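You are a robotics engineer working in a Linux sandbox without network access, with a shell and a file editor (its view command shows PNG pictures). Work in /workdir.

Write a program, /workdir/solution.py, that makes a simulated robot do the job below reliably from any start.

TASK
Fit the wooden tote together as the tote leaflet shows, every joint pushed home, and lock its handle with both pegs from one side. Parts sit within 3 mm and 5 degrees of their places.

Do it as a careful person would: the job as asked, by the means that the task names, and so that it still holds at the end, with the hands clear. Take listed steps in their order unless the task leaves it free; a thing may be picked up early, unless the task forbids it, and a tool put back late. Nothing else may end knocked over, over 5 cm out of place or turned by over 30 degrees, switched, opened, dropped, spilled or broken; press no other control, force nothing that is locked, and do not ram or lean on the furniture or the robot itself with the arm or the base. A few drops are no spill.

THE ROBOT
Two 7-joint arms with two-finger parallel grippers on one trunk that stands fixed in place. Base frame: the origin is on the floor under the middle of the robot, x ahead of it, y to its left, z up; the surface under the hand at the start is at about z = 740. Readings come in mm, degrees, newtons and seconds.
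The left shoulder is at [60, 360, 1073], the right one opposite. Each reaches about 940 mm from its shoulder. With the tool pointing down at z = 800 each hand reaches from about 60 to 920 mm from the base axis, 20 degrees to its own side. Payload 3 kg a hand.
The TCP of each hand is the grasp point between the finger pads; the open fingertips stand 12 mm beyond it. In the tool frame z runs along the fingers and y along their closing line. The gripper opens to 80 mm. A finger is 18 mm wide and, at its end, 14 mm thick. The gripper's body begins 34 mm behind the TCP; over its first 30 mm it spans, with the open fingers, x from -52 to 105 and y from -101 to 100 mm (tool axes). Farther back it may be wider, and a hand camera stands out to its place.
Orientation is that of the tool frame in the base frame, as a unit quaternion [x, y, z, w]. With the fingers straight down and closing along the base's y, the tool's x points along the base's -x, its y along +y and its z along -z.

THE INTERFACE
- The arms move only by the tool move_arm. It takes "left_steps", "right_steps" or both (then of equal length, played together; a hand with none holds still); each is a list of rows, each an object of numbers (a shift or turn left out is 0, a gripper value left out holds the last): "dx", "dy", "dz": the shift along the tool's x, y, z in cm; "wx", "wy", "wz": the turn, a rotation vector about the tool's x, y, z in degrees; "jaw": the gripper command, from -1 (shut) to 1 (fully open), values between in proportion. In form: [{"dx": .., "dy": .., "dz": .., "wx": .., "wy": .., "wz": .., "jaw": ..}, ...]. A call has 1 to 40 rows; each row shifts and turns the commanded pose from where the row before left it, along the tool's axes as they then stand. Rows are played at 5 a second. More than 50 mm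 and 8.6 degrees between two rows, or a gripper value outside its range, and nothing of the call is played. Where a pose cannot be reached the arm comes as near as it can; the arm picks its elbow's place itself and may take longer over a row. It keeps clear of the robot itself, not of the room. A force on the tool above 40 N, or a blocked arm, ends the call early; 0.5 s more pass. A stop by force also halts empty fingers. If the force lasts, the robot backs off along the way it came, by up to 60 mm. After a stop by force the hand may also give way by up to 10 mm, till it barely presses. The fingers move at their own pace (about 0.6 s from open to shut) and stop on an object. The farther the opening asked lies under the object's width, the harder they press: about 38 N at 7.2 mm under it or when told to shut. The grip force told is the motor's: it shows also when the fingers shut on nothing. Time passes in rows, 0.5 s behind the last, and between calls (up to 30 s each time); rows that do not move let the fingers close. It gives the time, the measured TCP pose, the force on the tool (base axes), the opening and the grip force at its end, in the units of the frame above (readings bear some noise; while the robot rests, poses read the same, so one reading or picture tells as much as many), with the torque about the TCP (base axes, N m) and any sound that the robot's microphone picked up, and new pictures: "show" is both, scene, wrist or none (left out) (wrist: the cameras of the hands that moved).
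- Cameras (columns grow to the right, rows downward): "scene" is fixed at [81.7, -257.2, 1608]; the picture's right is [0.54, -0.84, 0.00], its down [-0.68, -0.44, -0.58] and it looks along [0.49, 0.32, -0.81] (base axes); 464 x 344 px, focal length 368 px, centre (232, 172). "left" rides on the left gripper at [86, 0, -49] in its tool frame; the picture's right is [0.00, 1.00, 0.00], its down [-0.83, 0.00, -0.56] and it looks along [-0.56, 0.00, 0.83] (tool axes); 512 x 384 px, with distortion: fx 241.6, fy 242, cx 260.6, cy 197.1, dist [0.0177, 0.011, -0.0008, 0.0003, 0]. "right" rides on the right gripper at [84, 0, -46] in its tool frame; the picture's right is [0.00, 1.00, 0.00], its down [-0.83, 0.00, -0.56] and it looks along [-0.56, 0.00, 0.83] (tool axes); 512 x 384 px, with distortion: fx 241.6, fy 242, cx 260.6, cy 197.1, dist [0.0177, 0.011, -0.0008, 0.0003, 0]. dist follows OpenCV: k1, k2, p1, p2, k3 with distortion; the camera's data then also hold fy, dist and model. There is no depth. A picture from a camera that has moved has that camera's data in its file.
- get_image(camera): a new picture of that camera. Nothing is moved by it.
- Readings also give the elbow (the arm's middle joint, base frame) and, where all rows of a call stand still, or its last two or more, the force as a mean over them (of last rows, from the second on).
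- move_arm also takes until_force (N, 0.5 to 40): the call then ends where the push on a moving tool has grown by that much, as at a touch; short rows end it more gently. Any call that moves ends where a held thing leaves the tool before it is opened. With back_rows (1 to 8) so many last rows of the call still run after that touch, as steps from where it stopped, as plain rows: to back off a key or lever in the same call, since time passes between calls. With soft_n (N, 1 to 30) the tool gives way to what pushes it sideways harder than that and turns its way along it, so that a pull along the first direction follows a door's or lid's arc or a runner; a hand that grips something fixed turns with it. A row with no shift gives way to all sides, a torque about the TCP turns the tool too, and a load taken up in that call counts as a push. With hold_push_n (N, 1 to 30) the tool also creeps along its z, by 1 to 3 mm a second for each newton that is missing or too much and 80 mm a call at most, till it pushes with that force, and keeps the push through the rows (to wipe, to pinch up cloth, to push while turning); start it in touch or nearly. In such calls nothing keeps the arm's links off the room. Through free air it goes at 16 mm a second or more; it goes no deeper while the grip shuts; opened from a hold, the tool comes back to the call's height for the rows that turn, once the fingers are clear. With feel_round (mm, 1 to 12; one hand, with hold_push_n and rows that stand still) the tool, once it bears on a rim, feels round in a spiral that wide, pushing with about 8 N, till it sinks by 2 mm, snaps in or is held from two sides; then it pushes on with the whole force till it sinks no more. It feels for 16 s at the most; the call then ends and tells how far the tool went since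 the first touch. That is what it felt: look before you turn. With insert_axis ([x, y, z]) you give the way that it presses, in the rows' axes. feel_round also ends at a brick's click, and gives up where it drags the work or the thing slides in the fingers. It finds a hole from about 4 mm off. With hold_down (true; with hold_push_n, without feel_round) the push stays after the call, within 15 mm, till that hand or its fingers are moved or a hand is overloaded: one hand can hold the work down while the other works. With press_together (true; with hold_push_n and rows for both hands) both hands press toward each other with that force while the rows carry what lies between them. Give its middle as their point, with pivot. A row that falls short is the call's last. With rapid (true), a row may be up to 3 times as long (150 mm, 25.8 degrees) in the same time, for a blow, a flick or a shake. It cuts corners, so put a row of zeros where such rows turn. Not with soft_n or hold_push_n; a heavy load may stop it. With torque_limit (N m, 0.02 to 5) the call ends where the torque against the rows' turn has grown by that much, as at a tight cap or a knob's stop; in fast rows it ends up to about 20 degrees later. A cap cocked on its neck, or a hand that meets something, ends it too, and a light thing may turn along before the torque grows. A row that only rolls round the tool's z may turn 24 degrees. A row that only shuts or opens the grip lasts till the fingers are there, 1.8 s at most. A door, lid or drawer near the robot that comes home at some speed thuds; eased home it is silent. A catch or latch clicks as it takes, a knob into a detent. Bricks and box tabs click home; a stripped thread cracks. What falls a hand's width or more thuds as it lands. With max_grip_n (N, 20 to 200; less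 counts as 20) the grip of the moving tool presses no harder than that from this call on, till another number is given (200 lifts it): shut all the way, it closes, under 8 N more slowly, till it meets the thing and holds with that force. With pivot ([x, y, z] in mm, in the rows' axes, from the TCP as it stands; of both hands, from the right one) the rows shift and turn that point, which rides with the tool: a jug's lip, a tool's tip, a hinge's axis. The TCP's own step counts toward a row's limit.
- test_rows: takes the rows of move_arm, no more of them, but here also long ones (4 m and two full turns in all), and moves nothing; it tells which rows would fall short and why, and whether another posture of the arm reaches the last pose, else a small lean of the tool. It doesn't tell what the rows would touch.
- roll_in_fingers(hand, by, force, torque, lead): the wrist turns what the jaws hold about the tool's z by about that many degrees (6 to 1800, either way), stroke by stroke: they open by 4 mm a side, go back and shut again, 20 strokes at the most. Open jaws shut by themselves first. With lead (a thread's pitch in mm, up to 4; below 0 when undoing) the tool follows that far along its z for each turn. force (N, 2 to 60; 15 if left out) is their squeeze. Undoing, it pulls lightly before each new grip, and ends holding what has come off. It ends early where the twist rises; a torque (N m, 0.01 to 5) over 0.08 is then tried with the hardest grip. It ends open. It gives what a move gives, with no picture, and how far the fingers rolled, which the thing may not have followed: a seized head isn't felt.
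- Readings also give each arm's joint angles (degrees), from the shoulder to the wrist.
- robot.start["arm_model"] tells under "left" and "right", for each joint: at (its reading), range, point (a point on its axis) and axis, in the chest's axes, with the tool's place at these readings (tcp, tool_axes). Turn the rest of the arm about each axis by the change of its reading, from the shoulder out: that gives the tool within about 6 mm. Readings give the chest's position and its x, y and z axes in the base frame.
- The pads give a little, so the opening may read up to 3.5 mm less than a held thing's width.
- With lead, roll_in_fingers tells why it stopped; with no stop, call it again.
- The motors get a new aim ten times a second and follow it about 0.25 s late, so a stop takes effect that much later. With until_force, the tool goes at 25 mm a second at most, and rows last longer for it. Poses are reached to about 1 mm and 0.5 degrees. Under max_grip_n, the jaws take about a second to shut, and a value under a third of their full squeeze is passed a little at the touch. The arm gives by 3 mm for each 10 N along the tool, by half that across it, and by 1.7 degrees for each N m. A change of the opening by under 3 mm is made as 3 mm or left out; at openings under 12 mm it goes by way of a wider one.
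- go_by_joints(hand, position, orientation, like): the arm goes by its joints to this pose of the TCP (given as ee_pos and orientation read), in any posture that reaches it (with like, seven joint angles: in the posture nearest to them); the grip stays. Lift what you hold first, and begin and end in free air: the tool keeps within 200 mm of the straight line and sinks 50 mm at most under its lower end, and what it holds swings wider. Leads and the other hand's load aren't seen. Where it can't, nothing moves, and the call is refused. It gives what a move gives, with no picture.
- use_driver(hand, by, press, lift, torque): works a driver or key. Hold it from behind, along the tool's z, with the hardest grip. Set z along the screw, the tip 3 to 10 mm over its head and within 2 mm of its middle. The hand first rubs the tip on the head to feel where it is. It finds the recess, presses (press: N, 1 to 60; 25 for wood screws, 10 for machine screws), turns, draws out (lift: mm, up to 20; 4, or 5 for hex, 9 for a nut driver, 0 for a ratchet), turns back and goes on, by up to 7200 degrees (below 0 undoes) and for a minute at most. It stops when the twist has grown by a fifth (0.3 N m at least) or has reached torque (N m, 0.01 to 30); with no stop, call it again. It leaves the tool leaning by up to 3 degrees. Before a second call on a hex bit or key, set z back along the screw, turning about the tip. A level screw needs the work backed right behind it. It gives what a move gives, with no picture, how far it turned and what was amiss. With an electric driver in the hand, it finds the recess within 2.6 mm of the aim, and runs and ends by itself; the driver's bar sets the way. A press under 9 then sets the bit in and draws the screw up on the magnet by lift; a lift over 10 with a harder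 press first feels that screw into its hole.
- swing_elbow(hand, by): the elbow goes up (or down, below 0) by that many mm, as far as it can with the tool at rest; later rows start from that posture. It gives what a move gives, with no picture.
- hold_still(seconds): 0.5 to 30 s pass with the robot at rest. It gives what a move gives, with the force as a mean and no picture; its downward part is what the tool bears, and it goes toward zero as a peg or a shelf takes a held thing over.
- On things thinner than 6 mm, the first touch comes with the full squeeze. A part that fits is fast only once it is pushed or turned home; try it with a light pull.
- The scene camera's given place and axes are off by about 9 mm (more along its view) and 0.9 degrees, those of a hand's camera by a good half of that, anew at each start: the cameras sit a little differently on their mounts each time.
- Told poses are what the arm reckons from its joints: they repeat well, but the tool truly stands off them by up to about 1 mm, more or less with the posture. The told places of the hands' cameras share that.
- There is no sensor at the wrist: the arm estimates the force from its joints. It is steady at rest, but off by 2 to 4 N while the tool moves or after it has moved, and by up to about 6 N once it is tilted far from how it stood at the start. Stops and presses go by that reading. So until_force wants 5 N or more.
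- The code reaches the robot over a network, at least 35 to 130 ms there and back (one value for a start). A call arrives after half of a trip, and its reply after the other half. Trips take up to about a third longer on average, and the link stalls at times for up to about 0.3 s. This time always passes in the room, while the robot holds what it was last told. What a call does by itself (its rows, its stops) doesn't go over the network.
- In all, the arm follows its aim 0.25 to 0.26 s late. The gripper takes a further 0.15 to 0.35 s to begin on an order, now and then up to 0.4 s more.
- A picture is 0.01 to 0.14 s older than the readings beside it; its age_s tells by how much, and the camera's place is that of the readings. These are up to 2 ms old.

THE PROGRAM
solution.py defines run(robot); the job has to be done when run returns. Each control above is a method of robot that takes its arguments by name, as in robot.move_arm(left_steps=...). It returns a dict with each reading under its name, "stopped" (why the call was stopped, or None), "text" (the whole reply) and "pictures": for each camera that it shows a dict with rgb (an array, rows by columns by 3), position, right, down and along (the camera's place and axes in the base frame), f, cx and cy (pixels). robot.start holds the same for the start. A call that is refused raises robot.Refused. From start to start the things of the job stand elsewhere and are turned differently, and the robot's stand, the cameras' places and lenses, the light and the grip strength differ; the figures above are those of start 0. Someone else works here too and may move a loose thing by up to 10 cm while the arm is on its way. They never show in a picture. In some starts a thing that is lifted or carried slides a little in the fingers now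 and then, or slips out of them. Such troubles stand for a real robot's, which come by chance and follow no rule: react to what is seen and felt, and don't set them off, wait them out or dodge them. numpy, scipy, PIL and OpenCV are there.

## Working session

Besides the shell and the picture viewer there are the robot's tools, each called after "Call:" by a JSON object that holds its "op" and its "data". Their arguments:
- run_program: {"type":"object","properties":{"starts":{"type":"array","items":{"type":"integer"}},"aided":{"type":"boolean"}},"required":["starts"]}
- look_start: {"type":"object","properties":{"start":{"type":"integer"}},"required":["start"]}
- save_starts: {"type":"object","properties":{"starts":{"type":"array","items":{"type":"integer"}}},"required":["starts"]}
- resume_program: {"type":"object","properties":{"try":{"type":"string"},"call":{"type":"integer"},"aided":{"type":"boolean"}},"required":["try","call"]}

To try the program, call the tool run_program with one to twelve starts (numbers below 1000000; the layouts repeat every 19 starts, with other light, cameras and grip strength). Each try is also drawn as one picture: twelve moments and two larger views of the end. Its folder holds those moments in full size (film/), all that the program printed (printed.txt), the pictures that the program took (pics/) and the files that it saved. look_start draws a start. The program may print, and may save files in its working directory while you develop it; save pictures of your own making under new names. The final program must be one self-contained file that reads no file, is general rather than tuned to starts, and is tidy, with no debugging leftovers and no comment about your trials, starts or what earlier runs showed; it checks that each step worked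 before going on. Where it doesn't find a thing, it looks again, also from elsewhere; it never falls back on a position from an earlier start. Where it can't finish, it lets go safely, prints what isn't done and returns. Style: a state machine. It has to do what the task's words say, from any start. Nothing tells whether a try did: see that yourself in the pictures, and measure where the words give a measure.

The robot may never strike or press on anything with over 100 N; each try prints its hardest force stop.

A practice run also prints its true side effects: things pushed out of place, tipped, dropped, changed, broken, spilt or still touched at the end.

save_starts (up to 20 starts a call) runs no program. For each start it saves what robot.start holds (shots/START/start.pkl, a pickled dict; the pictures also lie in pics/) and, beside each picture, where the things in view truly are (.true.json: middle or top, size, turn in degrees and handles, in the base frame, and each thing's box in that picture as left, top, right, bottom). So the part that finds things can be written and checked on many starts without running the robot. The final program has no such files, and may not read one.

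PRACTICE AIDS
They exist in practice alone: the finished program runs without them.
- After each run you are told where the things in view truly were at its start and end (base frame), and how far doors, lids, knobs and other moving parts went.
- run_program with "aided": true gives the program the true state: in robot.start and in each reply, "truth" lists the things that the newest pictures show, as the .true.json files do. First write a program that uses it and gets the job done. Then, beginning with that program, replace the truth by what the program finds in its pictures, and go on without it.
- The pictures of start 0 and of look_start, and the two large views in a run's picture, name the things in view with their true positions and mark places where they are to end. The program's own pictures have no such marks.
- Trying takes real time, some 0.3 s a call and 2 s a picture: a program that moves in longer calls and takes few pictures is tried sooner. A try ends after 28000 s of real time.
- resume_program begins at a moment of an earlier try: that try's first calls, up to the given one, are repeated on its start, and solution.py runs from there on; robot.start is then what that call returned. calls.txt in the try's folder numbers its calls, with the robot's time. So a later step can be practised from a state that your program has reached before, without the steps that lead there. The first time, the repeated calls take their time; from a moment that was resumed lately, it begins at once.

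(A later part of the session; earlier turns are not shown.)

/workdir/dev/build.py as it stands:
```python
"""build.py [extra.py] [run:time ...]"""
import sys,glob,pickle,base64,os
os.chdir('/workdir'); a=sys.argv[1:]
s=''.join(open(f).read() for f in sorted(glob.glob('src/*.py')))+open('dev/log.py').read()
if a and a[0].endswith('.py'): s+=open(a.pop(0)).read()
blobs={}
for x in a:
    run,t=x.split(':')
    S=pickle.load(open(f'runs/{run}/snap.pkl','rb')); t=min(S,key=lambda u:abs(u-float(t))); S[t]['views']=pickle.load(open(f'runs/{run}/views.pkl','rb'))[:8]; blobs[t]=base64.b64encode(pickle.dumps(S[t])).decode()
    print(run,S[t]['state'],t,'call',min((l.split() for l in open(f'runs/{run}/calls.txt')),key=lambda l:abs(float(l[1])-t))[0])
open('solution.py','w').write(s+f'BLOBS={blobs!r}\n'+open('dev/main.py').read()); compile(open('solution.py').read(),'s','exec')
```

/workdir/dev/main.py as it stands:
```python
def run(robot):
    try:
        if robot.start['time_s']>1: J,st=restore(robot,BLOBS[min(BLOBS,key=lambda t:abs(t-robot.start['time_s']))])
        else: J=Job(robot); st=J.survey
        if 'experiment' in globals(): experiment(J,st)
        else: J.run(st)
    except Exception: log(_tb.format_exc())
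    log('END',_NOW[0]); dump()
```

```bash
cd /workdir; sed -n 1,400p src/50_job.py
```

```text
# ---------------------------------------------------------------- moving about

COMFORT = 10.0      # the cost up to which a move is easy enough
PARKED = {"left": shift(260, 400, 1340) @ DOWN, "right": shift(360, -420, 1150) @ DOWN}


class Mover:
    """Takes the hands from place to place over the table."""

    def __init__(self, robot):
        self.arms = [Arm(robot, hand) for hand in HANDS]
        self.room = Room([thing for group in kit() for thing in group])

    def other(self, arm):
        return self.arms[1 - self.arms.index(arm)]

    def outline(self, arm, tool):
        """Points on the hand and its load with the tool at that pose."""
        points = hand_shape(round(arm.gap)).points
        if arm.load:
            points = np.vstack([points, apply(arm.load.pose, arm.load.shape.points)])
        return apply(tool, points)

    def raised(self, arm, tool, joints, least):
        """A pose above the given one from which the arm can swing over everything, drawn in by least or more, and its joints."""
        rise = max(0, TALLEST + 45 - self.outline(arm, tool)[:, 2].min())
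        inward = unit((arm.chain.points[0] - tool[:3, 3]) * (1, 1, 0))
        for pull in range(least, 260, 15):
            pose = shift(*(pull * inward + rise * Z)) @ tool
            found = arm.chain.solve(pose, joints, joints[2])
            if found is not None and found[3] > 45:
                return pose, found
        raise Trouble("there is no room to lift the hand")

    def swing_room(self, arm, first, last):
        """Least distance of the hand and its load from the wall, the leaflets and the other arm on a way by the joints."""
        other = self.other(arm).chain.skeleton(self.other(arm).joints)
        return min(min(self.room.free(self.outline(arm, arm.chain.forward(joints)[0])), gap_between(arm.chain.skeleton(joints), other))
                   for joints in np.linspace(first, last, 16))

    def travel(self, arm, target, joints):
        """Lift the hand, swing it over to above the target and lower it there."""
        here, posture = arm.aim, arm.joints
        if joints is None:
            raise Trouble("that place is out of reach")
        for pull in (0, 60, 120, 180):
            (start, first), (over, last) = self.raised(arm, here, posture, pull), self.raised(arm, target, joints, pull)
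            if self.swing_room(arm, first, last) < 12:
                continue
            if apart(start, arm.aim)[0] > 10 and not arm.path(by_the_top(arm.aim, start), 30):
                raise Trouble("the hand was stopped as it rose")
            if arm.swing(over, last):
                break
        else:
            raise Trouble("the arm found no way over")
        if not arm.path(by_the_top(over, target), 30):
            raise Trouble("the hand was stopped as it came down")

    def go(self, arm, target):
        self.travel(arm, target, self.room.posture(arm, [target])[1])

    def park(self, arm):
        if not parked(arm):
            self.go(arm, PARKED[arm.hand])

    def glance(self, arm, tool):
        """A list of the picture from that pose; it is empty if the arm can't get there."""
        try:
            self.go(arm, tool)
        except Trouble:
            return []
        return [arm.look()]

    def scan(self, sights):
        """Pictures of the table from these sights."""
        views = []
        for arm in self.arms:
            self.park(self.other(arm))
            for target, *way in sights[arm.hand]:
                views += self.glance(arm, gaze(arm, (*target, TABLE), *way))
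        return views

    def peek(self, target):
        """Close pictures of a place from up to three sides."""
        sights, views = [], []
        for arm, bearing, slope in itertools.product(self.arms, range(0, 360, 30), (52, 72)):
            tool = gaze(arm, target, 270, bearing, slope)
            if not arm.load and tool[0, 3] > 330 and self.room.hand_room(tool, 80) >= AMPLE:
                sights.append((self.room.posture(arm, [tool])[0], arm, tool))
        sights = [sight for sight in sights if sight[0] < COMFORT]
        while sights and len(views) < 3:
            _, arm, tool = min(sights, key=lambda sight: sight[0] + 2 * (bool(views) and sight[1] is not views[-1].arm))
            self.park(self.other(arm))
            views += self.glance(arm, tool)
            sights = [sight for sight in sights if (sight[2] @ sight[1].mount)[:3, 2] @ (tool @ arm.mount)[:3, 2] < 0.8]
        return views


def parked(arm):
    return apart(arm.aim, PARKED[arm.hand])[0] < 20


def by_the_top(start, end):
    """A way between two poses that goes sideways at the height of the higher one."""
    low, high = sorted((start, end), key=lambda pose: pose[2, 3])
    corner = shift(z=high[2, 3] - low[2, 3]) @ low
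    return [corner, end] if apart(corner, high)[0] > 40 and apart(corner, low)[0] > 5 else [end]


# ---------------------------------------------------------------- the job

SIGHTS = [      # what each camera looks at, in a first and a second round: target, distance, bearing, slope
    {"left": [((690, 200), 430, 0, 66), ((660, 500), 430, 45, 60), ((660, 60), 400, -65, 60)],
     "right": [((720, -80), 430, 0, 66), ((640, 160), 400, 70, 60), ((640, -160), 400, -35, 64)]},
    {"left": [((520, 400), 380, 10, 75), ((480, 180), 380, -40, 72), ((720, 330), 360, -15, 55)],
     "right": [((520, -180), 380, -10, 75), ((500, 60), 380, 45, 72), ((740, -40), 360, 30, 55)]},
]
PATIENCE = 10       # how many troubles the job may meet before it is given up
STIFFNESS = 2.1     # of the arm, N/mm
HOLD, PUSH = 26, 7  # N, to hold the tote down and to push a peg

# how far a thing may be from where it is expected, in mm and degrees
ON_TABLE = np.array([15, 15, 0.5, 0.1, 0.1, 8])
ON_STAND = np.array([5, 5, 2, 2, 3, 4])
ADRIFT = np.array([8, 8, 8, 8, 6, 6])
NUDGED = np.array([5, 5, 1, 0.3, 0.3, 3])
IN_HAND = np.array([4, 0.5, 4, 0.1, 4, 0.3])
LID_IN_HAND = np.array([4, 0.5, 4, 0.5, 4, 3])
COCKED = np.array([4, 1.5, 4, 3, 4, 3])
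IN_JOINT = np.array([2, 2, 5, 1, 2, 1])
IN_HOLE = np.array([5, 0.5, 0.5, 0, 1, 1])

# offsets along and across a joint that are tried in turn where a part lands on an edge
ACROSS = [(0, 0), (0, 0.6), (0, -0.6), (0.4, 0), (0, 1.2), (0, -1.2), (1.2, 0), (-1.2, 0), (1.2, 0.6), (-1.2, -0.6),
          (1.2, -0.6), (-1.2, 0.6), (0, 1.8), (0, -1.8)]
ALONG = [(0, 0), (0.8, 0), (-0.8, 0), (0, 0.4), (0, -0.4), (1.6, 0), (-1.6, 0), (0.8, 0.4), (-0.8, -0.4), (2.4, 0), (-2.4, 0)]
AROUND = [(0, 0), *[radius * np.array([np.sin(angle), np.cos(angle)]) for radius, count in ((0.9, 5), (1.8, 9))
                    for angle in np.arange(count) * 4 * np.pi / count]]
PROBES = [(0, 0), (-1.1, 0), (1.1, 0), (0, 1), (0, -1), (-2.2, 0), (2.2, 0), (-1.1, 1), (-1.1, -1), (1.1, 1), (1.1, -1)]
LAP = [(56, 6, ACROSS), (28, -6, ALONG)]    # first into the slots, a little to one end; then along them till the notches meet
STAGES = {      # where edges meet on the way in: distance from home, shift along the joint before it, offsets to try
    "end": [(17, 0, ACROSS)], "side": LAP, "divider": LAP, "lid": [(6, 0, AROUND)], "handle": [],
}
FORKING = [     # the handle's way into its forks; see tipped()
    [(-3.5, -3.5, -3.5, -4, -4, 0), (-3.5, -3.5, -3.5, -4, -8, 22), (-3.5, -3.5, -3.5, 4.5, -5, 22)],
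    [(-3.5, 0, -3.5, 4.5, -5, 22)], [(2.5, 0, -3.5, 4.5, -5, 22)], [(2.5, 0.3, -3.5, 4.5, 4.5, 22)], [(2.5, 1, 1, 4.5, 4.5, 22)],
    [(2, 3, 3, 4.5, 4.5, 10), (1.5, 4, 4, 5, 5, 4), (1.5, 4.2, 4.2, 7, 7, 0)], [(0, 0, 0, 7, 7, 0)], [(0, 0, 0, 12, 12, 0)]]


def tipped(lead, side, along, across1, across2, depth1, depth2, roll):
    """The handle's pose off its seat, rolled so that its lower edge on that side hangs lowest.

    The edge stands across toward that side, and depth deep, in the leading fork (1) and in the other (2).
    """
    edge = shift(0, 9 * side, -15)
    middle = shift(lead * along, side * (across1 + across2) / 2, TRAVEL["handle"] - (depth1 + depth2) / 2)
    skew = twist(np.array([0, 0, 0, 0, depth1 - depth2, side * (across1 - across2)]) * lead / 200)
    return middle @ edge @ skew @ turn(X, -side * roll) @ inv(edge)


class Job(Mover):
    """The state machine.  Each state is a method that returns the next state."""

    def __init__(self, robot):
        super().__init__(robot)
        self.start_views = [arm.view(robot.start) for arm in self.arms]
        self.tote = self.room.things[:1]        # the floor and what is fitted on it
        self.arm, self.part = self.arms[0], None
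        self.surveyed = self.seat = self.short = self.origin = self.way = self.meeting = self.goal = self.idle = None
        self.presses = self.drags = self.troubles = 0

    def run(self, state):
        while state and self.troubles < PATIENCE + 4:
            snapshot(self, state)
            try:
                state = state()
            except (Trouble, self.arm.robot.Refused) as trouble:
                log("Trouble:", trouble)
                print(f"Trouble: {trouble}.")
                self.troubles += 1
                state = self.recover
        if self.loose():
            print("Not fitted: " + ", ".join(part.kind for part in self.loose()) + ".")

    def home(self):
        """Where the part in work is to go."""
        return self.tote[0].pose @ self.seat

    def loose(self):
        return [thing for kind in ORDER for thing in self.room.things if thing.kind == kind and thing not in self.tote]

    def touching(self, thing):
        """The other things that this one rests on or bears."""
        return [other for other in self.room.things if other is not thing and other.holder is None
                and clearance(thing.shape, thing.pose, [other]) < 2]

    # ------------------------------------------------------------ finding the things

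    def find(self, things, plan, arms=()):
        """Fit things that stand together where they were, or else where the views show them clearly better."""
        body = Body(things, ON_TABLE, footing(things[0].pose))
        fit(plan.views, [body], self.room.things, COARSE)
        frame, match = body.frame, body.match
        if match < 0.78:
            about = [Thing(thing.kind, shift(z=TABLE) @ seat) for thing, seat in zip(things, body.seats)]
            places = [place @ shift(z=TABLE) for _, place in plan.spot(about)]
            if arms:
                body.first = places[0]
                body.put(places[0])
                fit(plan.views, [body], self.room.things, WIDE, arms)
            if body.match < 0.78:
                best_fit(plan.views, body, places, self.room.things, len(places), WIDE)
            if body.match < match + 0.1:
                body.put(frame)
                body.match = match
        log("  find", things[0].kind, told(body), check(things[0]))
        return body

    def survey(self):
        """Find the kit as it is laid out, and how the cameras sit on the hands."""
        views, groups, self.start_views = self.start_views, kit(), []
        for sights in SIGHTS:
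            views = views + self.scan(sights)
            plan, bodies, self.room.things = Plan(views), [], []
            for group in groups:
                bodies.append(self.find(group, plan, () if bodies else self.arms))
                self.room.things += group
            fit(views, bodies, (), COARSE, self.arms)
            log("survey", [round(b.match, 2) for b in bodies], [untwist(inv(a.told_mount) @ a.mount)[:3] for a in self.arms])
            if min(body.match for body in bodies) > 0.7:
                break
        else:
            raise Trouble("not all of the kit is found")
        self.room.measure(plan)
        self.tote, self.surveyed = self.room.things[:1], (views, self.room.copy())
        return self.arrange

    def refit(self, views, part, hands=()):
        """Fit a loose part where it was, or a little way along its slot.  It gives the match."""
        if (level := lying(part)) is not None:
            body, frames = Body([part], ON_TABLE), [level]
        else:
            body = Body([part], ADRIFT if part.holder else ON_STAND)
            frames = [part.pose @ shift(x) @ turn(Y, pitch) for x in range(-24, 25, 2) for pitch in (-3, 0, 3)]
        best_fit(views, body, [part.pose] if part.kind == "peg" else frames, [*self.room.things, *hands])
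        log("  see", part.kind, views[-1].id, told(body), check(part))
        return body.match

    def search(self):
        """Look over the whole table and find every thing anew.  The tote and one of the parts that come next are needed."""
        views = []
        for sights in SIGHTS:
            views += (fresh := self.scan(sights))
            for view in fresh:
                if view.arm.load:
                    self.in_hand(view)
            plan, parts = Plan(views), sorted(self.loose(), key=lambda part: part is not self.part)
            tote = self.find(self.tote, plan)
            for stand in self.room.things:
                if stand.shape.paint == "blue":
                    self.find([stand, *[part for part in self.touching(stand) if part in parts]], plan)
            missing = [part for part in parts if not (part.holder or self.locate(part, views))]
            if tote.match > 0.55 and all(part.kind != self.loose()[0].kind for part in missing):
                return self.choose if len(self.tote) > 1 else self.arrange
        raise Trouble(f"the {missing[0].kind if missing else 'tote'} is not found")

    def locate(self, part, views):
        """Find a loose part about where it was, or else look closely wherever its paint has turned up.  True if it is found."""
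        pose, middle = part.pose, part.shape.bounds.mean(0)
        if part is not self.part and self.refit(views, part) > 0.7:
            return True
        steps = np.random.default_rng(0).normal(size=(24, 6)) * (8, 6, 3, 0.12, 0.12, 0.08)
        if self.refit(views, part) > 0.7 or self.try_poses(part, views, [pose @ twist(step) for step in steps]):
            if self.try_poses(part, self.peek(apply(part.pose, middle)) or views, [part.pose]):
                return True
        space = self.room.box()
        for place in Cloud(views, part, self.room, space, 5).lumps(Cloud(self.surveyed[0], part, self.surveyed[1], space, 5)):
            near = self.peek(place)
            box = (place + (part.shape.radius + 30) * np.array([[-1], [1]])).clip(*space)
            log("  lump", place)
            if self.try_poses(part, near if len(near) > 1 else near + views, Cloud(views + near, part, self.room, box, part.shape.radius / 30).poses(16)):
                return True
        part.pose = pose
        return False

    def try_poses(self, part, views, poses):
        """Fit the part freely from each of these poses.  True if it fits well from one of them."""
        body = best_fit(views, Body([part], ADRIFT), poses, self.room.things, len(poses))
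        part.pose = righted(part.kind, part.pose)
        log("  hunt", part.kind, len(poses), views[0].id, told(body), show(part.pose), check(part))
        return body.match > 0.7

    # ------------------------------------------------------------ choosing what to do next

    def arrange(self):
        """Rehearse the job.  If some move is too cramped or too far, drag the floor to a better place first."""
        def worry(costs):
            return sum(max(cost - COMFORT, 0) for cost in costs.values())

        costs = rehearse(self.room, self.arms, np.zeros(3), ORDER)
        hard = [kind for kind in ORDER if costs[kind] > COMFORT]
        log("rehearsal", {k: round(float(c), 1) for k, c in costs.items()})
        self.part, self.way, best = self.tote[0], None, (worry(costs) - 2, 0)
        for way in drag_ways(self.room, self.arms, self.part) if hard and self.drags < 3 else ():
            if best[0] == 0 and np.linalg.norm(way) > np.linalg.norm(self.way) + 1:
                break
            if worry(rehearse(self.room, self.arms, way, hard)) <= best[0]:
                costs = rehearse(self.room, self.arms, way, ORDER)
                if (rating := (worry(costs), sum(costs.values()) + np.linalg.norm(way) / 10)) < best:
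                    self.way, best = way, rating
        return self.choose if self.way is None else self.drag

    def choose(self):
        """Take the next part in the leaflet's order, and plan its move."""
        if not self.loose():
            return self.finish
        kind, floor, self.presses = self.loose()[0].kind, self.tote[0].pose, 0
        for part, seat in itertools.product(self.loose(), open_seats(self.tote, kind)):
            if part.kind == kind and part.holder is None and in_joint(kind, part.pose, floor @ seat):
                self.part, self.seat = part, seat
                return self.press
        steps = plan_step(self.room, self.arms, self.tote, kind)
        for self.part, seat, (cost, *move) in sorted(steps, key=lambda step: (step[0].holder is None, step[0] is not self.part)):
            if self.part.holder and self.room.failed[self.part.holder.grip] >= 2:
                return self.set_down
            if move:
                self.arm, self.arm.grip, seat, self.short = move
                self.seat, self.meeting = inv(floor) @ seat, None
                log("choose", kind, self.arm.hand, round(cost, 1), self.arm.grip.name, self.short)
                return self.bring if self.part.holder else self.fetch
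            if state := self.make_way(seat):
                return state
        raise Trouble(f"there is no way to bring the {kind}")

    def make_way(self, seat):
        """The state that helps when no one grip both takes the part and puts it in: drag it, pass it on or put it down."""
        part = self.part
        for self.way in drag_ways(self.room, self.arms, part) if part.kind in ("lid", "handle") and lying(part) is not None else ():
            moved = self.room.copy()
            double = moved.things[self.room.things.index(part)]
            double.pose = shift(*self.way) @ part.pose
            if plan_move(moved, dict.fromkeys(self.arms, 0), double, seat)[0] < COMFORT - 3:
                return self.drag
        cost, *relay = plan_relay(self.room, self.arms, part, [self.tote[0].pose @ free for free in open_seats(self.tote, part.kind)])
        if relay:
            self.arm, self.arm.grip, self.other(self.arm).grip, self.meeting = relay
            log("choose relay", part.kind, self.arm.hand, round(cost, 1), self.arm.grip.name, self.other(self.arm).grip.name, show(self.meeting))
            return self.pass_on if part.holder else self.fetch
        return self.set_down if part.holder else None

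    def drag(self):
        """Bear on a thing with the shut fingers and slide it along the table."""
        thing, way = self.part, self.way
        self.drags += 1
        _, self.arm, tool, joints = plan_drag(self.room, self.arms, thing, way)
        arm = self.arm
        log("drag", thing.kind, arm.hand, way)
        self.park(self.other(arm))
        arm.jaws(0)
        self.travel(arm, shift(z=70) @ thing.pose @ tool, joints)
        if self.refit([arm.look()], thing) < 0.6:
            raise Trouble(f"the {thing.kind} is not where it was")
        self.bear(arm, thing.pose @ tool, 14 if thing.kind == "floor" else 5)
        arm.line(shift(*way) @ arm.aim, 4, rest=2)
        log("  dragged", arm.force)
        arm.line(shift(z=75) @ arm.aim, 15)
        frames = [shift(*share * way) @ thing.pose @ turn(Z, yaw) for share in np.arange(0, 1.11, 0.05) for yaw in range(-6, 7, 2)]
        thing.pose = shift(*way) @ thing.pose
        body = best_fit([arm.look()], Body([thing], ON_TABLE), frames, self.room.things)
        log("  lies", told(body), check(thing))
        if body.match < 0.7:
            raise Trouble(f"the {thing.kind} did not follow the fingers")
        return self.arrange if thing.kind == "floor" else self.choose

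    def bear(self, arm, touch, force):
        """Lower the fingers to where they should touch, and on till they press with that force."""
        if not (arm.line(shift(z=30) @ touch) and arm.line(shift(z=5) @ touch, 8, until_force=10)):
            raise Trouble("the fingers met something on their way down")
        idle = arm.rest()[2]
        for depth in np.arange(force / 6, force / STIFFNESS + 8, 1.5):
            arm.line(shift(z=-depth) @ touch, 4, rest=2)
            if arm.force[2] - idle > force:
                log("  bears", round(depth, 1), arm.force, idle)
                return
        raise Trouble("the fingers found nothing to bear on")

    # ------------------------------------------------------------ taking a part

    def grasp(self, arm, far, hands=()):
        """Look at the part from afar and from near, and shut the fingers on it.  False if there turns out to be no room for that."""
        part, grip, views = self.part, arm.grip, []
        arm.jaws(grip.opening)
        way, before = grip.way(part.place(), 0, far), part.pose
        self.travel(arm, way[1], self.room.posture(arm, way)[1])
        for distance in (far, 35):
            if views:
                arm.line(*grip.way(part.place(), distance))
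            views.append(arm.look())
            if self.refit(views, part, hands) < 0.6:
                part.pose = before
```

```bash
cd /workdir; sed -n 401,790p src/50_job.py
```

```text
                raise Trouble(f"the {part.kind} is not where it was")
        onset, back = grip.way(part.place(), 0, far)
        if min(self.room.hand_room(onset, grip.opening, [part]), clearance(hand_shape(grip.opening), onset, hands)) < 1:
            arm.line(back)
            self.room.failed[grip] += 1
            return False
        if arm.line(onset, 10, until_force=12):
            arm.jaws(0)
            log("  gap", arm.gap, arm.force)
        if abs(arm.gap - grip.width) > 3:
            self.room.failed[grip] += 1
            raise Trouble(f"the fingers did not get round the {part.kind}")
        return True

    def fetch(self):
        """Grip the part and lift it."""
        arm, part, grip = self.arm, self.part, self.arm.grip
        self.park(self.other(arm))
        if not self.grasp(arm, 90):
            return self.choose
        self.origin, stands = part.pose, [thing for thing in self.touching(part) if thing.kind in ("long stand", "short stand")]
        part.pose, part.holder, arm.load = inv(grip.tool), arm, part
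        if stands and 1.5 < slant(self.origin) < 25 and abs(self.origin[2, 1]) < 0.1:
            arm.line(levelled(part.shape, self.origin) @ grip.tool, 2)
        low = arm.aim
        if arm.line(shift(z=40) @ low, 10) and arm.line(shift(z=90) @ low):
            view = arm.look()
            self.in_hand(view)
            if all(self.stays(stand, view) for stand in stands):
                return self.bring if self.meeting is None else self.choose
        self.check_grip()
        arm.line(low, 10, until_force=8)
        self.let_go()
        self.room.failed[grip] += 1
        raise Trouble(f"the {part.kind} did not come free")

    def stays(self, stand, view):
        """Whether a stand has stayed on the table, as far as the view tells."""
        body = Body([copy.copy(stand)], NUDGED)
        fit([view], [body], [thing for thing in self.room.things if thing is not stand], COARSE)
        log("  stand", told(body))
        return body.match > 0.45 or body.count < 80

    def let_go(self):
        arm, part = self.arm, self.part
        arm.jaws(arm.grip.width + 8)
        part.pose, part.holder, arm.load = part.place(), None, None

    def pass_on(self):
        """Hold the part out in the air and take it over with the other hand."""
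        giver, taker, part = self.arm, self.other(self.arm), self.part
        self.park(taker)
        self.go(giver, self.meeting @ inv(part.pose))
        self.check_grip()
        if self.grasp(taker, 130, [Thing("hand", giver.pose, hand_shape(round(giver.gap)))]):
            giver.jaws(giver.grip.opening)
            part.pose, part.holder, taker.load, giver.load, self.arm = inv(taker.grip.tool), taker, part, None, taker
            giver.line(giver.aim @ shift(z=-120), 15)
            self.park(giver)
            self.in_hand(taker.look())
        return self.choose

    def set_down(self):
        """Put the held part down on a free place on the table."""
        arm = self.arm = next(arm for arm in self.arms if arm.load)
        self.part = arm.load
        self.troubles += 1
        self.park(self.other(arm))
        _, tool, joints = plan_rest(self.room, arm)
        if tool is not None:
            self.travel(arm, shift(z=30) @ tool, joints)
        arm.line(shift(z=TABLE - 4 - self.outline(arm, arm.aim)[:, 2].min()) @ arm.aim, 4, until_force=6)
        self.let_go()
        arm.line(shift(*90 * way_out(arm.aim)) @ arm.aim, 10)
        return self.carry_on()

    def check_grip(self):
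        if self.arm.gap < self.arm.grip.width - 4:
            raise Trouble(f"the {self.part.kind} slipped out of the fingers")

    def in_hand(self, view):
        """Find how the part lies between the pads: it can slide and pivot on them, and is seldom cocked out of their plane.

        If it is not seen well, it is taken to lie as before.
        """
        self.check_grip()
        part, others, lid = self.part, self.room.things, self.part.kind == "lid"
        before, frame = part.pose, part.pose @ self.arm.grip.tool
        body, cocked = Body([part], LID_IN_HAND if lid else IN_HAND, frame), Body([part], COCKED, frame)
        x, _, z, _, pivot, _ = untwist(frame)
        body.first = flat = twist(np.array([x, 0, z, 0, pivot, 0]))
        fit([view], [body], others, COARSE)
        if body.match < 0.75:
            down = view.tool[2, :3] * (-1, 0, -1)
            slides = [shift(*down * slide + y * Y) @ flat @ turn(Y, pivot) for slide in range(0, 26, 2) for y in (-1, 0, 1) for pivot in np.arange(-30, 31, 1.5)]
            best_fit([view], body, [body.frame, *slides], others, 4, FINE)
        if body.match < 0.7:
            tips = [start @ turn(X, a) @ turn(Z, b) for start in (frame, body.frame) for a, b in itertools.product(range(-8, 9, 2), repeat=2)]
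            if best_fit([view], cocked, tips, others, 6).match > body.match + 0.12:
                body = cocked
            body.put(body.frame)
        body.first = np.eye(4)
        log("  in hand", view.id, told(body), self.arm.gap)
        if body.match < (0.42 if lid else 0.62):
            part.pose = before
        elif part.kind == "peg":
            part.pose = part.pose @ turn(X, np.degrees(np.arctan(part.pose[1, 2] / part.pose[1, 1])))

    # ------------------------------------------------------------ lining a part up

    def level_tote(self):
        """The tote as a body to be fitted, set level on the table."""
        tote = Body(self.tote, NUDGED)
        tote.first = footing(self.tote[0].pose) @ shift(z=18)
        tote.put(tote.first)
        return tote

    def sight(self, views, tote):
        """Take one more picture, and find both the held part and the tote."""
        views.append(self.arm.look())
        self.in_hand(views[-1])
        self.find_tote(views, tote)

    def find_tote(self, views, tote):
        """Fit the tote where it was, or else as it may have been nudged."""
        before = tote.frame
        fit(views, [tote], self.room.things, COARSE)
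        if tote.match < 0.75:
            nudges = [before @ shift(x, y) @ turn(Z, yaw) for x, y in itertools.product(range(-10, 11, 2), repeat=2) for yaw in range(-4, 5)]
            best_fit(views[-1:], tote, [tote.frame, *nudges], self.room.things, 4)
        log("  tote", told(tote), check(self.tote[0]))
        if tote.match < 0.65:
            raise Trouble("the tote is not where it was")

    def find_fork(self, view):
        """An end board has some play, so a peg's hole is placed by the top of its own fork."""
        seat = footing(self.home()) @ shift(z=18 + self.seat[2, 3])
        fork = Body([Thing("fork top", seat)], np.array([2, 1.5, 0.1, 0.05, 0.05, 0.3]))
        frames = [seat @ shift(x, y) for x, y in itertools.product(np.arange(-4, 4.1, 0.25), repeat=2)]
        best_fit([view], fork, frames, [self.part], 4, FINE[2:])
        log("  fork", view.id, told(fork))
        Body(self.tote, NUDGED).put((fork.frame if fork.match > 0.6 else seat) @ inv(self.seat))

    def tool_for(self, distance, up=0):
        """The tool's pose with the held part that far short of its seat."""
        return shift(z=up) @ short_of(self.part.kind, self.home(), distance) @ inv(self.part.pose)

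    def near_side(self):
        """1 if the arm's shoulder lies on the positive side across the joint, else -1."""
        return np.sign(apply(inv(self.home()), self.arm.chain.points[0])[1])

    def overlook(self):
        """A pose above the seat from which the camera looks down on the nearer joint."""
        kind = self.part.kind
        tool = self.tool_for(TRAVEL[kind] + (-14 if kind == "peg" else 5), 50)
        aside = 65 * self.near_side() * self.home()[:3, 1] if kind == "handle" else 0
        return shift(*unit(tool[:3, 0] * (1, 1, 0)) * (40 if kind in ("side", "handle") else 0) + aside) @ tool

    def bring(self):
        """Carry the part over its joint."""
        self.park(self.other(self.arm))
        _, joints = self.room.posture(self.arm, [self.tool_for(0), self.tool_for(TRAVEL[self.part.kind], 40)])
        self.travel(self.arm, self.overlook(), joints)
        return self.align

    def align(self):
        """Bring the part square before its joint, by sight."""
        arm, peg = self.arm, self.part.kind == "peg"
        views, tote, hover = [], self.level_tote(), TRAVEL[self.part.kind] + (8 if peg else 12)
        self.sight(views, tote)
        cost, self.short, _ = put_costs(self.room, self.part, inv(self.part.pose), arm.grip.width, self.home())[0]
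        if cost > NO_WAY:
            raise Trouble(f"the {self.part.kind} has turned too far in the fingers")
        if peg:
            self.steady(inv(self.part.pose))
            self.find_fork(arm.look())
        if not (arm.path([self.tool_for(hover, 43), shift(z=2) @ self.tool_for(hover) @ turn(Z, 1.3)], 15) and arm.line(self.tool_for(hover))):
            raise Trouble(f"the {self.part.kind} met something before its joint")
        for _ in range(2):
            if peg:
                self.in_hand(arm.look())
            else:
                self.sight(views, tote)
            miss = untwist(inv(arm.pose) @ self.tool_for(hover))
            log("  askew", miss * [1, 1, 1, 57, 57, 57])
            if np.degrees(np.linalg.norm(miss[3:])) < 0.3:
                break
            arm.settle(arm.aim @ twist(miss))
        for distance in (6, 3):
            arm.line(shift(*self.axes() @ ((0, 0, TRAVEL[self.part.kind] + distance) - self.tip())) @ arm.aim, 8)
        self.goal, self.idle = shift(*self.axes()[:, 2] * -self.tip()[2]) @ arm.aim @ self.part.pose, arm.rest()
        log("    from", self.tip())
        return self.pin if peg else self.insert

    def steady(self, tool):
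        """Hold the tote down with the other hand, or the peg would shove it away."""
        arm, helper = self.arm, self.other(self.arm)
        _, touch, joints = plan_hold(self.room, helper, self.tote[0].pose, self.home(), stroke(arm, arm.joints, tool, self.home()))
        if touch is None:
            raise Trouble("the other hand can't hold the tote")
        log("  hold", round(_, 1), show(touch))
        helper.jaws(0)
        self.travel(helper, shift(z=40) @ touch, joints)
        self.bear(helper, touch, HOLD)

    def let_up(self):
        """Take the other hand off the tote."""
        helper = self.other(self.arm)
        if not parked(helper):
            helper.line(shift(z=40) @ helper.aim, 8)
            self.park(helper)

    # ------------------------------------------------------------ putting a part in

    def axes(self):
        return self.home()[:3, :3] @ joint_axes(self.part.kind)

    def tip(self):
        """How far the leading edge of the held part stands from home, in the joint's axes."""
        lead = LEADS[self.part.kind]
        return (apply(self.arm.pose @ self.part.pose, lead) - apply(self.home(), lead)) @ self.axes()

    def advance(self, *stops, **options):
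        """Aim the leading edge at these places in turn.  True if it got to the last one freely."""
        arm = self.arm
        arm.path([shift(*self.axes() @ stop) @ self.goal @ inv(self.part.pose) for stop in stops], 5, rest=2, **options)
        lag = self.tip()[2] - stops[-1][2] + self.resistance() / STIFFNESS
        log("    ", np.array(stops[-1]), self.tip(), ((arm.force - self.idle) @ self.axes()).round(1), round(lag, 1))
        self.check_grip()
        return not arm.stopped and lag < 2.3

    def resistance(self):
        return (self.arm.force - self.idle) @ self.axes()[:, 2]

    def shifted(self):
        """Look how far the part has moved in the fingers; it is aimed by its new place from then on."""
        part, held = self.part, self.part.pose
        self.in_hand(self.arm.look())
        moved = np.abs(apply(inv(held) @ part.pose, part.shape.bounds) - part.shape.bounds).max()
        if moved < 0.7:
            part.pose = held
        return moved

    def insert(self):
        """Lower the part into its joint.  Where it lands on an edge, lift it a little and try beside that."""
        arm, kind, aside = self.arm, self.part.kind, np.zeros(2)
        if kind == "handle":
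            seat = self.home()
            lead, side = np.sign(arm.pose[:3, 0] @ seat[:3, 0]), self.near_side()
            for way in FORKING:
                arm.path([seat @ tipped(lead, side, *stop) @ inv(seat) @ self.goal @ inv(self.part.pose) for stop in way], 4, rest=2)
                log("    roll", way[-1], self.tip(), ((arm.force - self.idle) @ self.axes()).round(1))
            if self.shifted() > 3.5:
                raise Trouble("the handle caught on a fork")
        for catch, along, taps in STAGES[kind]:
            stops = [(*aside, catch + 4)] if catch < TRAVEL[kind] else []
            for aside in aside + (along, 0) + np.array(taps):
                if self.advance(*stops, (*aside, catch + 2), (*aside, catch - 3.7)) and (catch < 10 or self.advance((*aside, catch - 9))):
                    break
                stops = [(*aside, catch + 3)]
                self.advance(*stops)
                self.shifted()
            else:
                raise Trouble(f"the {kind} did not go in")
        if not self.advance((*aside, max(self.short, 2)), until_force=10) and self.tip()[2] > self.short + 6:
            raise Trouble(f"the {kind} stuck in its joint")
        if not self.short:
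            self.advance((*aside, -8))
            self.advance((*aside, 0))
        return self.release

    def pin(self):
        """Push the peg through fork and handle in small steps.  Where it catches, draw it back a little and try beside that."""
        mouth = TRAVEL["peg"]
        distance, centre, least = mouth + 3, np.zeros(2), mouth + 3
        probes = list(PROBES)
        while probes:
            aside = centre + probes.pop(0)
            self.advance((*aside, distance + 2), (*aside, distance))
            while self.resistance() < PUSH and distance > -12:
                distance -= 2 if self.resistance() > 2 or distance > mouth - 6 or distance < 4 else 3.5
                self.advance((*aside, distance))
            short = self.tip()[2]
            if self.resistance() < PUSH / 2:
                raise Trouble("the peg missed the fork")
            if short < 1.5:
                self.advance((*aside, short - 1))
                return self.release
            if short < min(least - 8, mouth - 8):
                centre, least, probes = aside, short, PROBES[1:]
            distance = short + 5
            self.advance((*aside, distance))
            if distance > mouth:
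                self.shifted()
        raise Trouble("the peg did not go in")

    def release(self):
        arm = self.arm
        self.let_go()
        if self.part.kind == "peg":
            arm.line(shift(*8 * self.axes()[:, 2]) @ arm.aim, 8)
            self.let_up()
        arm.line(shift(z=70) @ arm.aim, 15)
        return self.check

    def check(self):
        """Look whether the part is home."""
        part, kind, view = self.part, self.part.kind, self.arm.look()
        self.find_tote([view], self.level_tote())
        if kind == "peg":
            self.find_fork(view)
        part.pose = self.home()
        body = Body([part], IN_HOLE if kind == "peg" else IN_JOINT)
        fit([view], [body], self.room.things, COARSE)
        if body.match < 0.75 or kind == "peg":
            frames = [short_of(kind, self.home(), distance) @ turn(Y, pivot)
                      for distance in range(TRAVEL[kind] + 2) for pivot in ([0] if kind == "peg" else range(-12, 13, 2))]
            best_fit([view], body, frames, self.room.things, 4)
        short = shortfall(kind, part.pose, self.home())
        log("  seated", view.id, told(body), check(part), "short", round(short, 1), true_peg(self))
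        if body.match < 0.55:
            part.pose = self.home()
            raise Trouble(f"the {kind} is not seen in its joint")
        if short < (0.7 if kind == "peg" else 2.5) + 0.4 * self.presses:
            part.pose = self.home()
            self.tote.append(part)
            self.room.failed.clear()
            return self.choose
        if self.presses >= 5:
            raise Trouble(f"the {kind} does not go home")
        return self.press

    def press(self):
        """Push the part home with the shut fingers."""
        part, kind, seat = self.part, self.part.kind, self.home()
        self.presses += 1
        cost, *press = plan_press(self.room, {self.arm: 0, self.other(self.arm): 4}, part, [seat, part.pose])
        if not press:
            raise Trouble(f"there is no way to press the {kind} home")
        self.arm, tool, joints = press
        arm, start = self.arm, short_of(kind, seat, shortfall(kind, part.pose, seat) + 7) @ tool
        log("  press", arm.hand)
        self.park(self.other(arm))
        arm.jaws(0)
        self.travel(arm, shift(z=70) @ start, joints)
        if not (arm.line(shift(z=25) @ start) and arm.line(start, 8, until_force=10)):
            raise Trouble(f"the fingers met something at the {kind}")
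        if kind == "peg":
            self.steady(tool)
        arm.line(short_of(kind, seat, -10) @ tool, 2 if kind == "peg" else 4, until_force=PUSH if kind == "peg" else 18)
        log("    pressed", apply(inv(seat) @ arm.pose @ inv(tool), np.zeros(3)), arm.force)
        arm.line(short_of(kind, arm.aim @ inv(tool), 8) @ tool, 8)
        self.let_up()
        arm.line(shift(z=70) @ short_of(kind, seat, 10) @ tool, 15)
        return self.check

    # ------------------------------------------------------------ troubles and the end

    def recover(self):
        """Get the hands free of the work."""
        for arm in self.arms:
            arm.rest()
            if arm.load and arm.gap < arm.grip.width - 4:
                log("LOST", arm.load.kind, show(arm.pose), "from", show(self.origin))
                arm.load.pose, arm.load.holder, arm.load = self.origin, None, None
            if not (arm.load or parked(arm)) and arm.grip and 3 < arm.gap < arm.grip.opening - 3:
                arm.jaws(arm.grip.opening)
        arm, part = self.arm, self.arm.load
        self.room.failed[arm.grip] += bool(part)
        if part and self.meeting is None and in_joint(part.kind, part.place(), self.home(), 15):
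            arm.line(shift(*self.axes()[:, 2] * (TRAVEL[part.kind] + 20 - shortfall(part.kind, part.place(), self.home()))) @ arm.aim, 6)
        for arm in (self.other(self.arm), self.arm):
            if not parked(arm):
                arm.line(shift(*70 * way_out(arm.aim)) @ arm.aim, 10)
                self.park(arm)
        return self.carry_on()

    def carry_on(self):
        """After a trouble: look at everything anew, or else give up."""
        if self.troubles < PATIENCE:
            return self.search if self.surveyed else self.survey
        return self.set_down if any(arm.load for arm in self.arms) else self.finish

    def finish(self):
        for arm in self.arms:
            self.park(arm)
```

```bash
cd /workdir; cp -r src tmp/src_bak5; python dev/build.py; cat dev/brief.py
```

```text
import sys,re,glob
for d in sorted(glob.glob(f'/workdir/runs/{sys.argv[1]}*')):
    print('#',d.split('/')[-1]); pat=sys.argv[2] if len(sys.argv)>2 else 'choose |Trouble|Error|STOP|SOUND|END|NOT'
    for l in open(d+'/log.txt'):
        if re.search(pat,l) and not l.startswith('== choose'): print(l.rstrip()[:170])
```

Call:
{"op": "run_program", "data": {"starts": [77,78,66,70], "aided": true}}

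```text
start 77: the program ran to its end; ended at 658 s after 464 calls; force stops 0; side effects: none; picture: runs/045_start77/film.png
truly, at the start (base frame, mm): tote floor middle [518.0, 208.0, 749.0], turned 64.0 degrees; tote end middle [528.0, 658.0, 819.0], turned 6.0 degrees; tote side middle [645.0, -42.0, 788.0], turned -88.0 degrees; tote divider middle [538.0, 554.0, 788.0], turned 6.0 degrees; locking peg middle [478.0, 4.0, 760.0], turned 88.0 degrees; tote end middle [533.0, 606.0, 819.0], turned 6.0 degrees; tote side middle [697.0, -40.0, 788.0], turned -88.0 degrees; tote divider middle [543.0, 504.0, 788.0], turned 6.0 degrees; locking peg middle [476.0, -45.0, 760.0], turned 88.0 degrees; tote lid middle [749.0, 299.0, 756.0], turned -45.0 degrees; tote handle middle [800.0, -78.0, 755.0], turned 84.0 degrees; wing nut middle [559.0, -280.0, 752.0], turned 110.0 degrees; peg rest middle [480.0, -20.0, 750.0], turned -92.0 degrees; round spacer middle [632.0, -285.0, 750.0], turned 90.0 degrees; wing nut middle [559.0, -355.0, 752.0], turned 110.0 degrees; short board stand middle [671.0, -41.0, 758.0], turned 2.0 degrees
truly, at the end (base frame, mm): tote floor middle [520.0, 209.0, 749.0], turned 65.0 degrees; tote end middle [563.0, 300.0, 817.0], turned 155.0 degrees; tote side middle [566.0, 189.0, 786.0], turned -115.0 degrees; tote divider middle [537.0, 245.0, 786.0], turned -25.0 degrees; locking peg middle [558.0, 303.0, 877.0], turned 65.0 degrees; tote end middle [478.0, 119.0, 817.0], turned -25.0 degrees; tote side middle [475.0, 231.0, 786.0], turned -115.0 degrees; tote divider middle [504.0, 175.0, 786.0], turned -25.0 degrees; locking peg middle [473.0, 122.0, 877.0], turned 65.0 degrees; tote lid middle [520.0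, 209.0, 824.0], turned -115.0 degrees; tote handle middle [521.0, 210.0, 878.0], turned 65.0 degrees

start 78: the program ran to its end; ended at 2822 s after 1374 calls; force stops 0; side effects: none; picture: runs/045_start78/film.png
truly, at the start (base frame, mm): tote floor middle [440.0, 216.0, 749.0], turned 27.0 degrees; tote end middle [607.0, 651.0, 819.0], turned -21.0 degrees; tote side middle [644.0, -5.0, 788.0], turned -88.0 degrees; tote divider middle [570.0, 554.0, 788.0], turned -21.0 degrees; locking peg middle [496.0, 10.0, 760.0], turned 74.0 degrees; tote end middle [589.0, 603.0, 819.0], turned -21.0 degrees; tote side middle [696.0, -4.0, 788.0], turned -88.0 degrees; tote divider middle [552.0, 508.0, 788.0], turned -21.0 degrees; locking peg middle [482.0, -37.0, 760.0], turned 74.0 degrees; tote lid middle [736.0, 364.0, 756.0], turned -28.0 degrees; tote handle middle [761.0, 24.0, 755.0], turned -93.0 degrees; round spacer middle [632.0, -285.0, 750.0], turned 90.0 degrees; wing nut middle [559.0, -280.0, 752.0], turned 110.0 degrees; round spacer middle [702.0, -285.0, 750.0], turned 90.0 degrees; round spacer middle [632.0, -355.0, 750.0], turned 90.0 degrees; wing nut middle [559.0, -355.0, 752.0], turned 110.0 degrees
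truly, at the end (base frame, mm): tote floor middle [482.0, 226.0, 749.0], turned 34.0 degrees; tote end middle [400.0, 170.0, 817.0], turned 124.0 degrees; tote side middle [510.0, 185.0, 786.0], turned -145.0 degrees; tote divider middle [451.0, 205.0, 786.0], turned -56.0 degrees; locking peg middle [397.0, 175.0, 877.0], turned 34.0 degrees; tote end middle [564.0, 283.0, 817.0], turned 124.0 degrees; tote side middle [454.0, 268.0, 786.0], turned -145.0 degrees; tote divider middle [513.0, 248.0, 786.0], turned -56.0 degrees; locking peg middle [482.0, -38.0, 760.0], turned 73.0 degrees; tote lid middle [482.0, 227.0, 824.0], turned 34.0 degrees; tote handle middle [482.0, 227.0, 878.0], turned 35.0 degrees
Trouble: the tote is not where it was.
Trouble: the peg is not found.
Trouble: the peg is not found.
Trouble: the peg is not found.
Trouble: the peg is not found.
Trouble: the peg is not found.
Trouble: there is no way to bring the peg.
Trouble: there is no way to bring the peg.
Trouble: there is no way to bring the peg.
Trouble: there is no way to bring the peg.
Not fitted: peg.

start 66: the program ran to its end; ended at 716 s after 481 calls; force stops 0; side effects: none; picture: runs/045_start66/film.png
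truly, at the start (base frame, mm): tote floor middle [495.0, 185.0, 749.0], turned -5.0 degrees; tote end middle [639.0, 511.0, 819.0], turned 5.0 degrees; tote side middle [641.0, -120.0, 788.0], turned -90.0 degrees; tote divider middle [647.0, 408.0, 788.0], turned 5.0 degrees; locking peg middle [515.0, -43.0, 760.0], turned 70.0 degrees; tote end middle [643.0, 460.0, 819.0], turned 5.0 degrees; tote side middle [693.0, -120.0, 788.0], turned -90.0 degrees; tote divider middle [652.0, 358.0, 788.0], turned 5.0 degrees; locking peg middle [498.0, -89.0, 760.0], turned 70.0 degrees; tote lid middle [757.0, 163.0, 756.0], turned -33.0 degrees; tote handle middle [784.0, -69.0, 755.0], turned 100.0 degrees; peg rest middle [509.0, -67.0, 750.0], turned -110.0 degrees; short board stand middle [667.0, -120.0, 758.0], turned 0.0 degrees; wing nut middle [559.0, -380.0, 752.0], turned 110.0 degrees; round spacer middle [632.0, -385.0, 750.0], turned 90.0 degrees; round spacer middle [702.0, -385.0, 750.0], turned 90.0 degrees
truly, at the end (base frame, mm): tote floor middle [472.0, 236.0, 749.0], turned -14.0 degrees; tote end middle [569.0, 213.0, 817.0], turned -104.0 degrees; tote side middle [484.0, 285.0, 786.0], turned -14.0 degrees; tote divider middle [435.0, 246.0, 786.0], turned -104.0 degrees; locking peg middle [567.0, 207.0, 878.0], turned 166.0 degrees; tote end middle [375.0, 261.0, 817.0], turned -104.0 degrees; tote side middle [460.0, 188.0, 786.0], turned -14.0 degrees; tote divider middle [509.0, 227.0, 786.0], turned -104.0 degrees; locking peg middle [373.0, 255.0, 877.0], turned 166.0 degrees; tote lid middle [471.0, 236.0, 824.0], turned 166.0 degrees; tote handle middle [471.0, 237.0, 878.0], turned -14.0 degrees; wing nut middle [559.0, -455.0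, 752.0], turned 110.0 degrees; wing nut middle [559.0, -380.0, 752.0], turned 110.0 degrees

start 70: the program ran to its end; ended at 855 s after 601 calls; force stops 0; side effects: none; picture: runs/045_start70/film.png
truly, at the start (base frame, mm): tote floor middle [529.0, 172.0, 749.0], turned -146.0 degrees; tote end middle [647.0, 535.0, 819.0], turned 18.0 degrees; tote side middle [652.0, -161.0, 788.0], turned -96.0 degrees; tote divider middle [678.0, 436.0, 788.0], turned 18.0 degrees; locking peg middle [566.0, -159.0, 760.0], turned 72.0 degrees; tote end middle [662.0, 485.0, 819.0], turned 18.0 degrees; tote side middle [704.0, -167.0, 788.0], turned -96.0 degrees; tote divider middle [693.0, 388.0, 788.0], turned 18.0 degrees; locking peg middle [551.0, -205.0, 760.0], turned 72.0 degrees; tote lid middle [761.0, 211.0, 756.0], turned -13.0 degrees; tote handle middle [792.0, -25.0, 755.0], turned -85.0 degrees; peg rest middle [562.0, -183.0, 750.0], turned -108.0 degrees; wing nut middle [559.0, -380.0, 752.0], turned 110.0 degrees; short board stand middle [678.0, -164.0, 758.0], turned -6.0 degrees; round spacer middle [632.0, -385.0, 750.0], turned 90.0 degrees; tote leaflet middle [941.0, 160.0, 873.0], turned -90.0 degrees
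truly, at the end (base frame, mm): tote floor middle [560.0, 222.0, 749.0], turned -147.0 degrees; tote end middle [645.0, 277.0, 817.0], turned 123.0 degrees; tote side middle [533.0, 264.0, 786.0], turned -147.0 degrees; tote divider middle [528.0, 201.0, 786.0], turned -57.0 degrees; locking peg middle [641.0, 282.0, 878.0], turned 33.0 degrees; tote end middle [477.0, 167.0, 817.0], turned 123.0 degrees; tote side middle [588.0, 180.0, 786.0], turned -147.0 degrees; tote divider middle [592.0, 243.0, 786.0], turned -57.0 degrees; locking peg middle [473.0, 173.0, 877.0], turned 33.0 degrees; tote lid middle [560.0, 221.0, 824.0], turned 33.0 degrees; tote handle middle [560.0, 221.0, 878.0], turned 33.0 degrees; wing nut middle [559.0, -455.0, 752.0], turned 110.0 degrees; wing nut middle [559.0, -380.0, 752.0], turned 110.0 degrees
Trouble: the divider did not go in.
```

```bash
cd /workdir; python dev/brief.py 045 'drag|Trouble|Error|STOP|SOUND|END|NOT|LOST|rehears'; grep -n "Trouble" runs/045_start78/log.txt | head -3
```

```text
# 045_start66
rehearsal {'end': 0.2, 'side': 1.5, 'divider': 7.1, 'lid': 0.0, 'handle': 2.6, 'peg': 100.0}
== drag t=31.1 real=282
drag floor right [-30.    51.96   0.  ]
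  dragged [ 1.4 -6.5 12.1]
rehearsal {'end': 0.6, 'side': 1.5, 'divider': 7.1, 'lid': 0.0, 'handle': 2.6, 'peg': 9.9}
END 715.5
# 045_start70
rehearsal {'end': 0.8, 'side': 1.5, 'divider': 7.1, 'lid': 0.0, 'handle': 3.8, 'peg': 100.0}
== drag t=30.3 real=235
drag floor left [30.   51.96  0.  ]
  dragged [-2.  -0.5 13.6]
rehearsal {'end': 0.8, 'side': 1.6, 'divider': 7.1, 'lid': 0.2, 'handle': 3.8, 'peg': 8.6}
Trouble: the divider did not go in
    STOP left stopped in row 6 (left hand): the force on the tool changed by as much as was asked; the commanded pose now lies on the row's line, as far along as th
END 854.6
# 045_start77
rehearsal {'end': 0.3, 'side': 1.5, 'divider': 6.9, 'lid': 0.0, 'handle': 4.2, 'peg': 10.5}
END 658.3
# 045_start78
rehearsal {'end': 0.8, 'side': 1.5, 'divider': 7.0, 'lid': 0.0, 'handle': 1.5, 'peg': 100.0}
== drag t=67.6 real=245
drag floor right [34.64 20.    0.  ]
  dragged [-2.7 -1.7 12.6]
rehearsal {'end': 0.3, 'side': 1.5, 'divider': 7.0, 'lid': 0.0, 'handle': 1.5, 'peg': 8.8}
    STOP left stopped in row 6 (left hand): the force on the tool changed by as much as was asked; the commanded pose now lies on the row's line, as far along as th
    STOP left stopped in row 6 (left hand): the force on the tool changed by as much as was asked; the commanded pose now lies on the row's line, as far along as th
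Trouble: the tote is not where it was
Trouble: the peg is not found
Trouble: the peg is not found
Trouble: the peg is not found
Trouble: the peg is not found
Trouble: the peg is not found
    STOP right stopped in row 24 (right hand): the force on the tool changed by as much as was asked; the commanded pose now lies on the row's line, as far along as
Trouble: there is no way to bring the peg
Trouble: there is no way to bring the peg
Trouble: there is no way to bring the peg
Trouble: there is no way to bring the peg
END 2821.9
442:Trouble: the tote is not where it was
472:Trouble: the peg is not found
503:Trouble: the peg is not found
```

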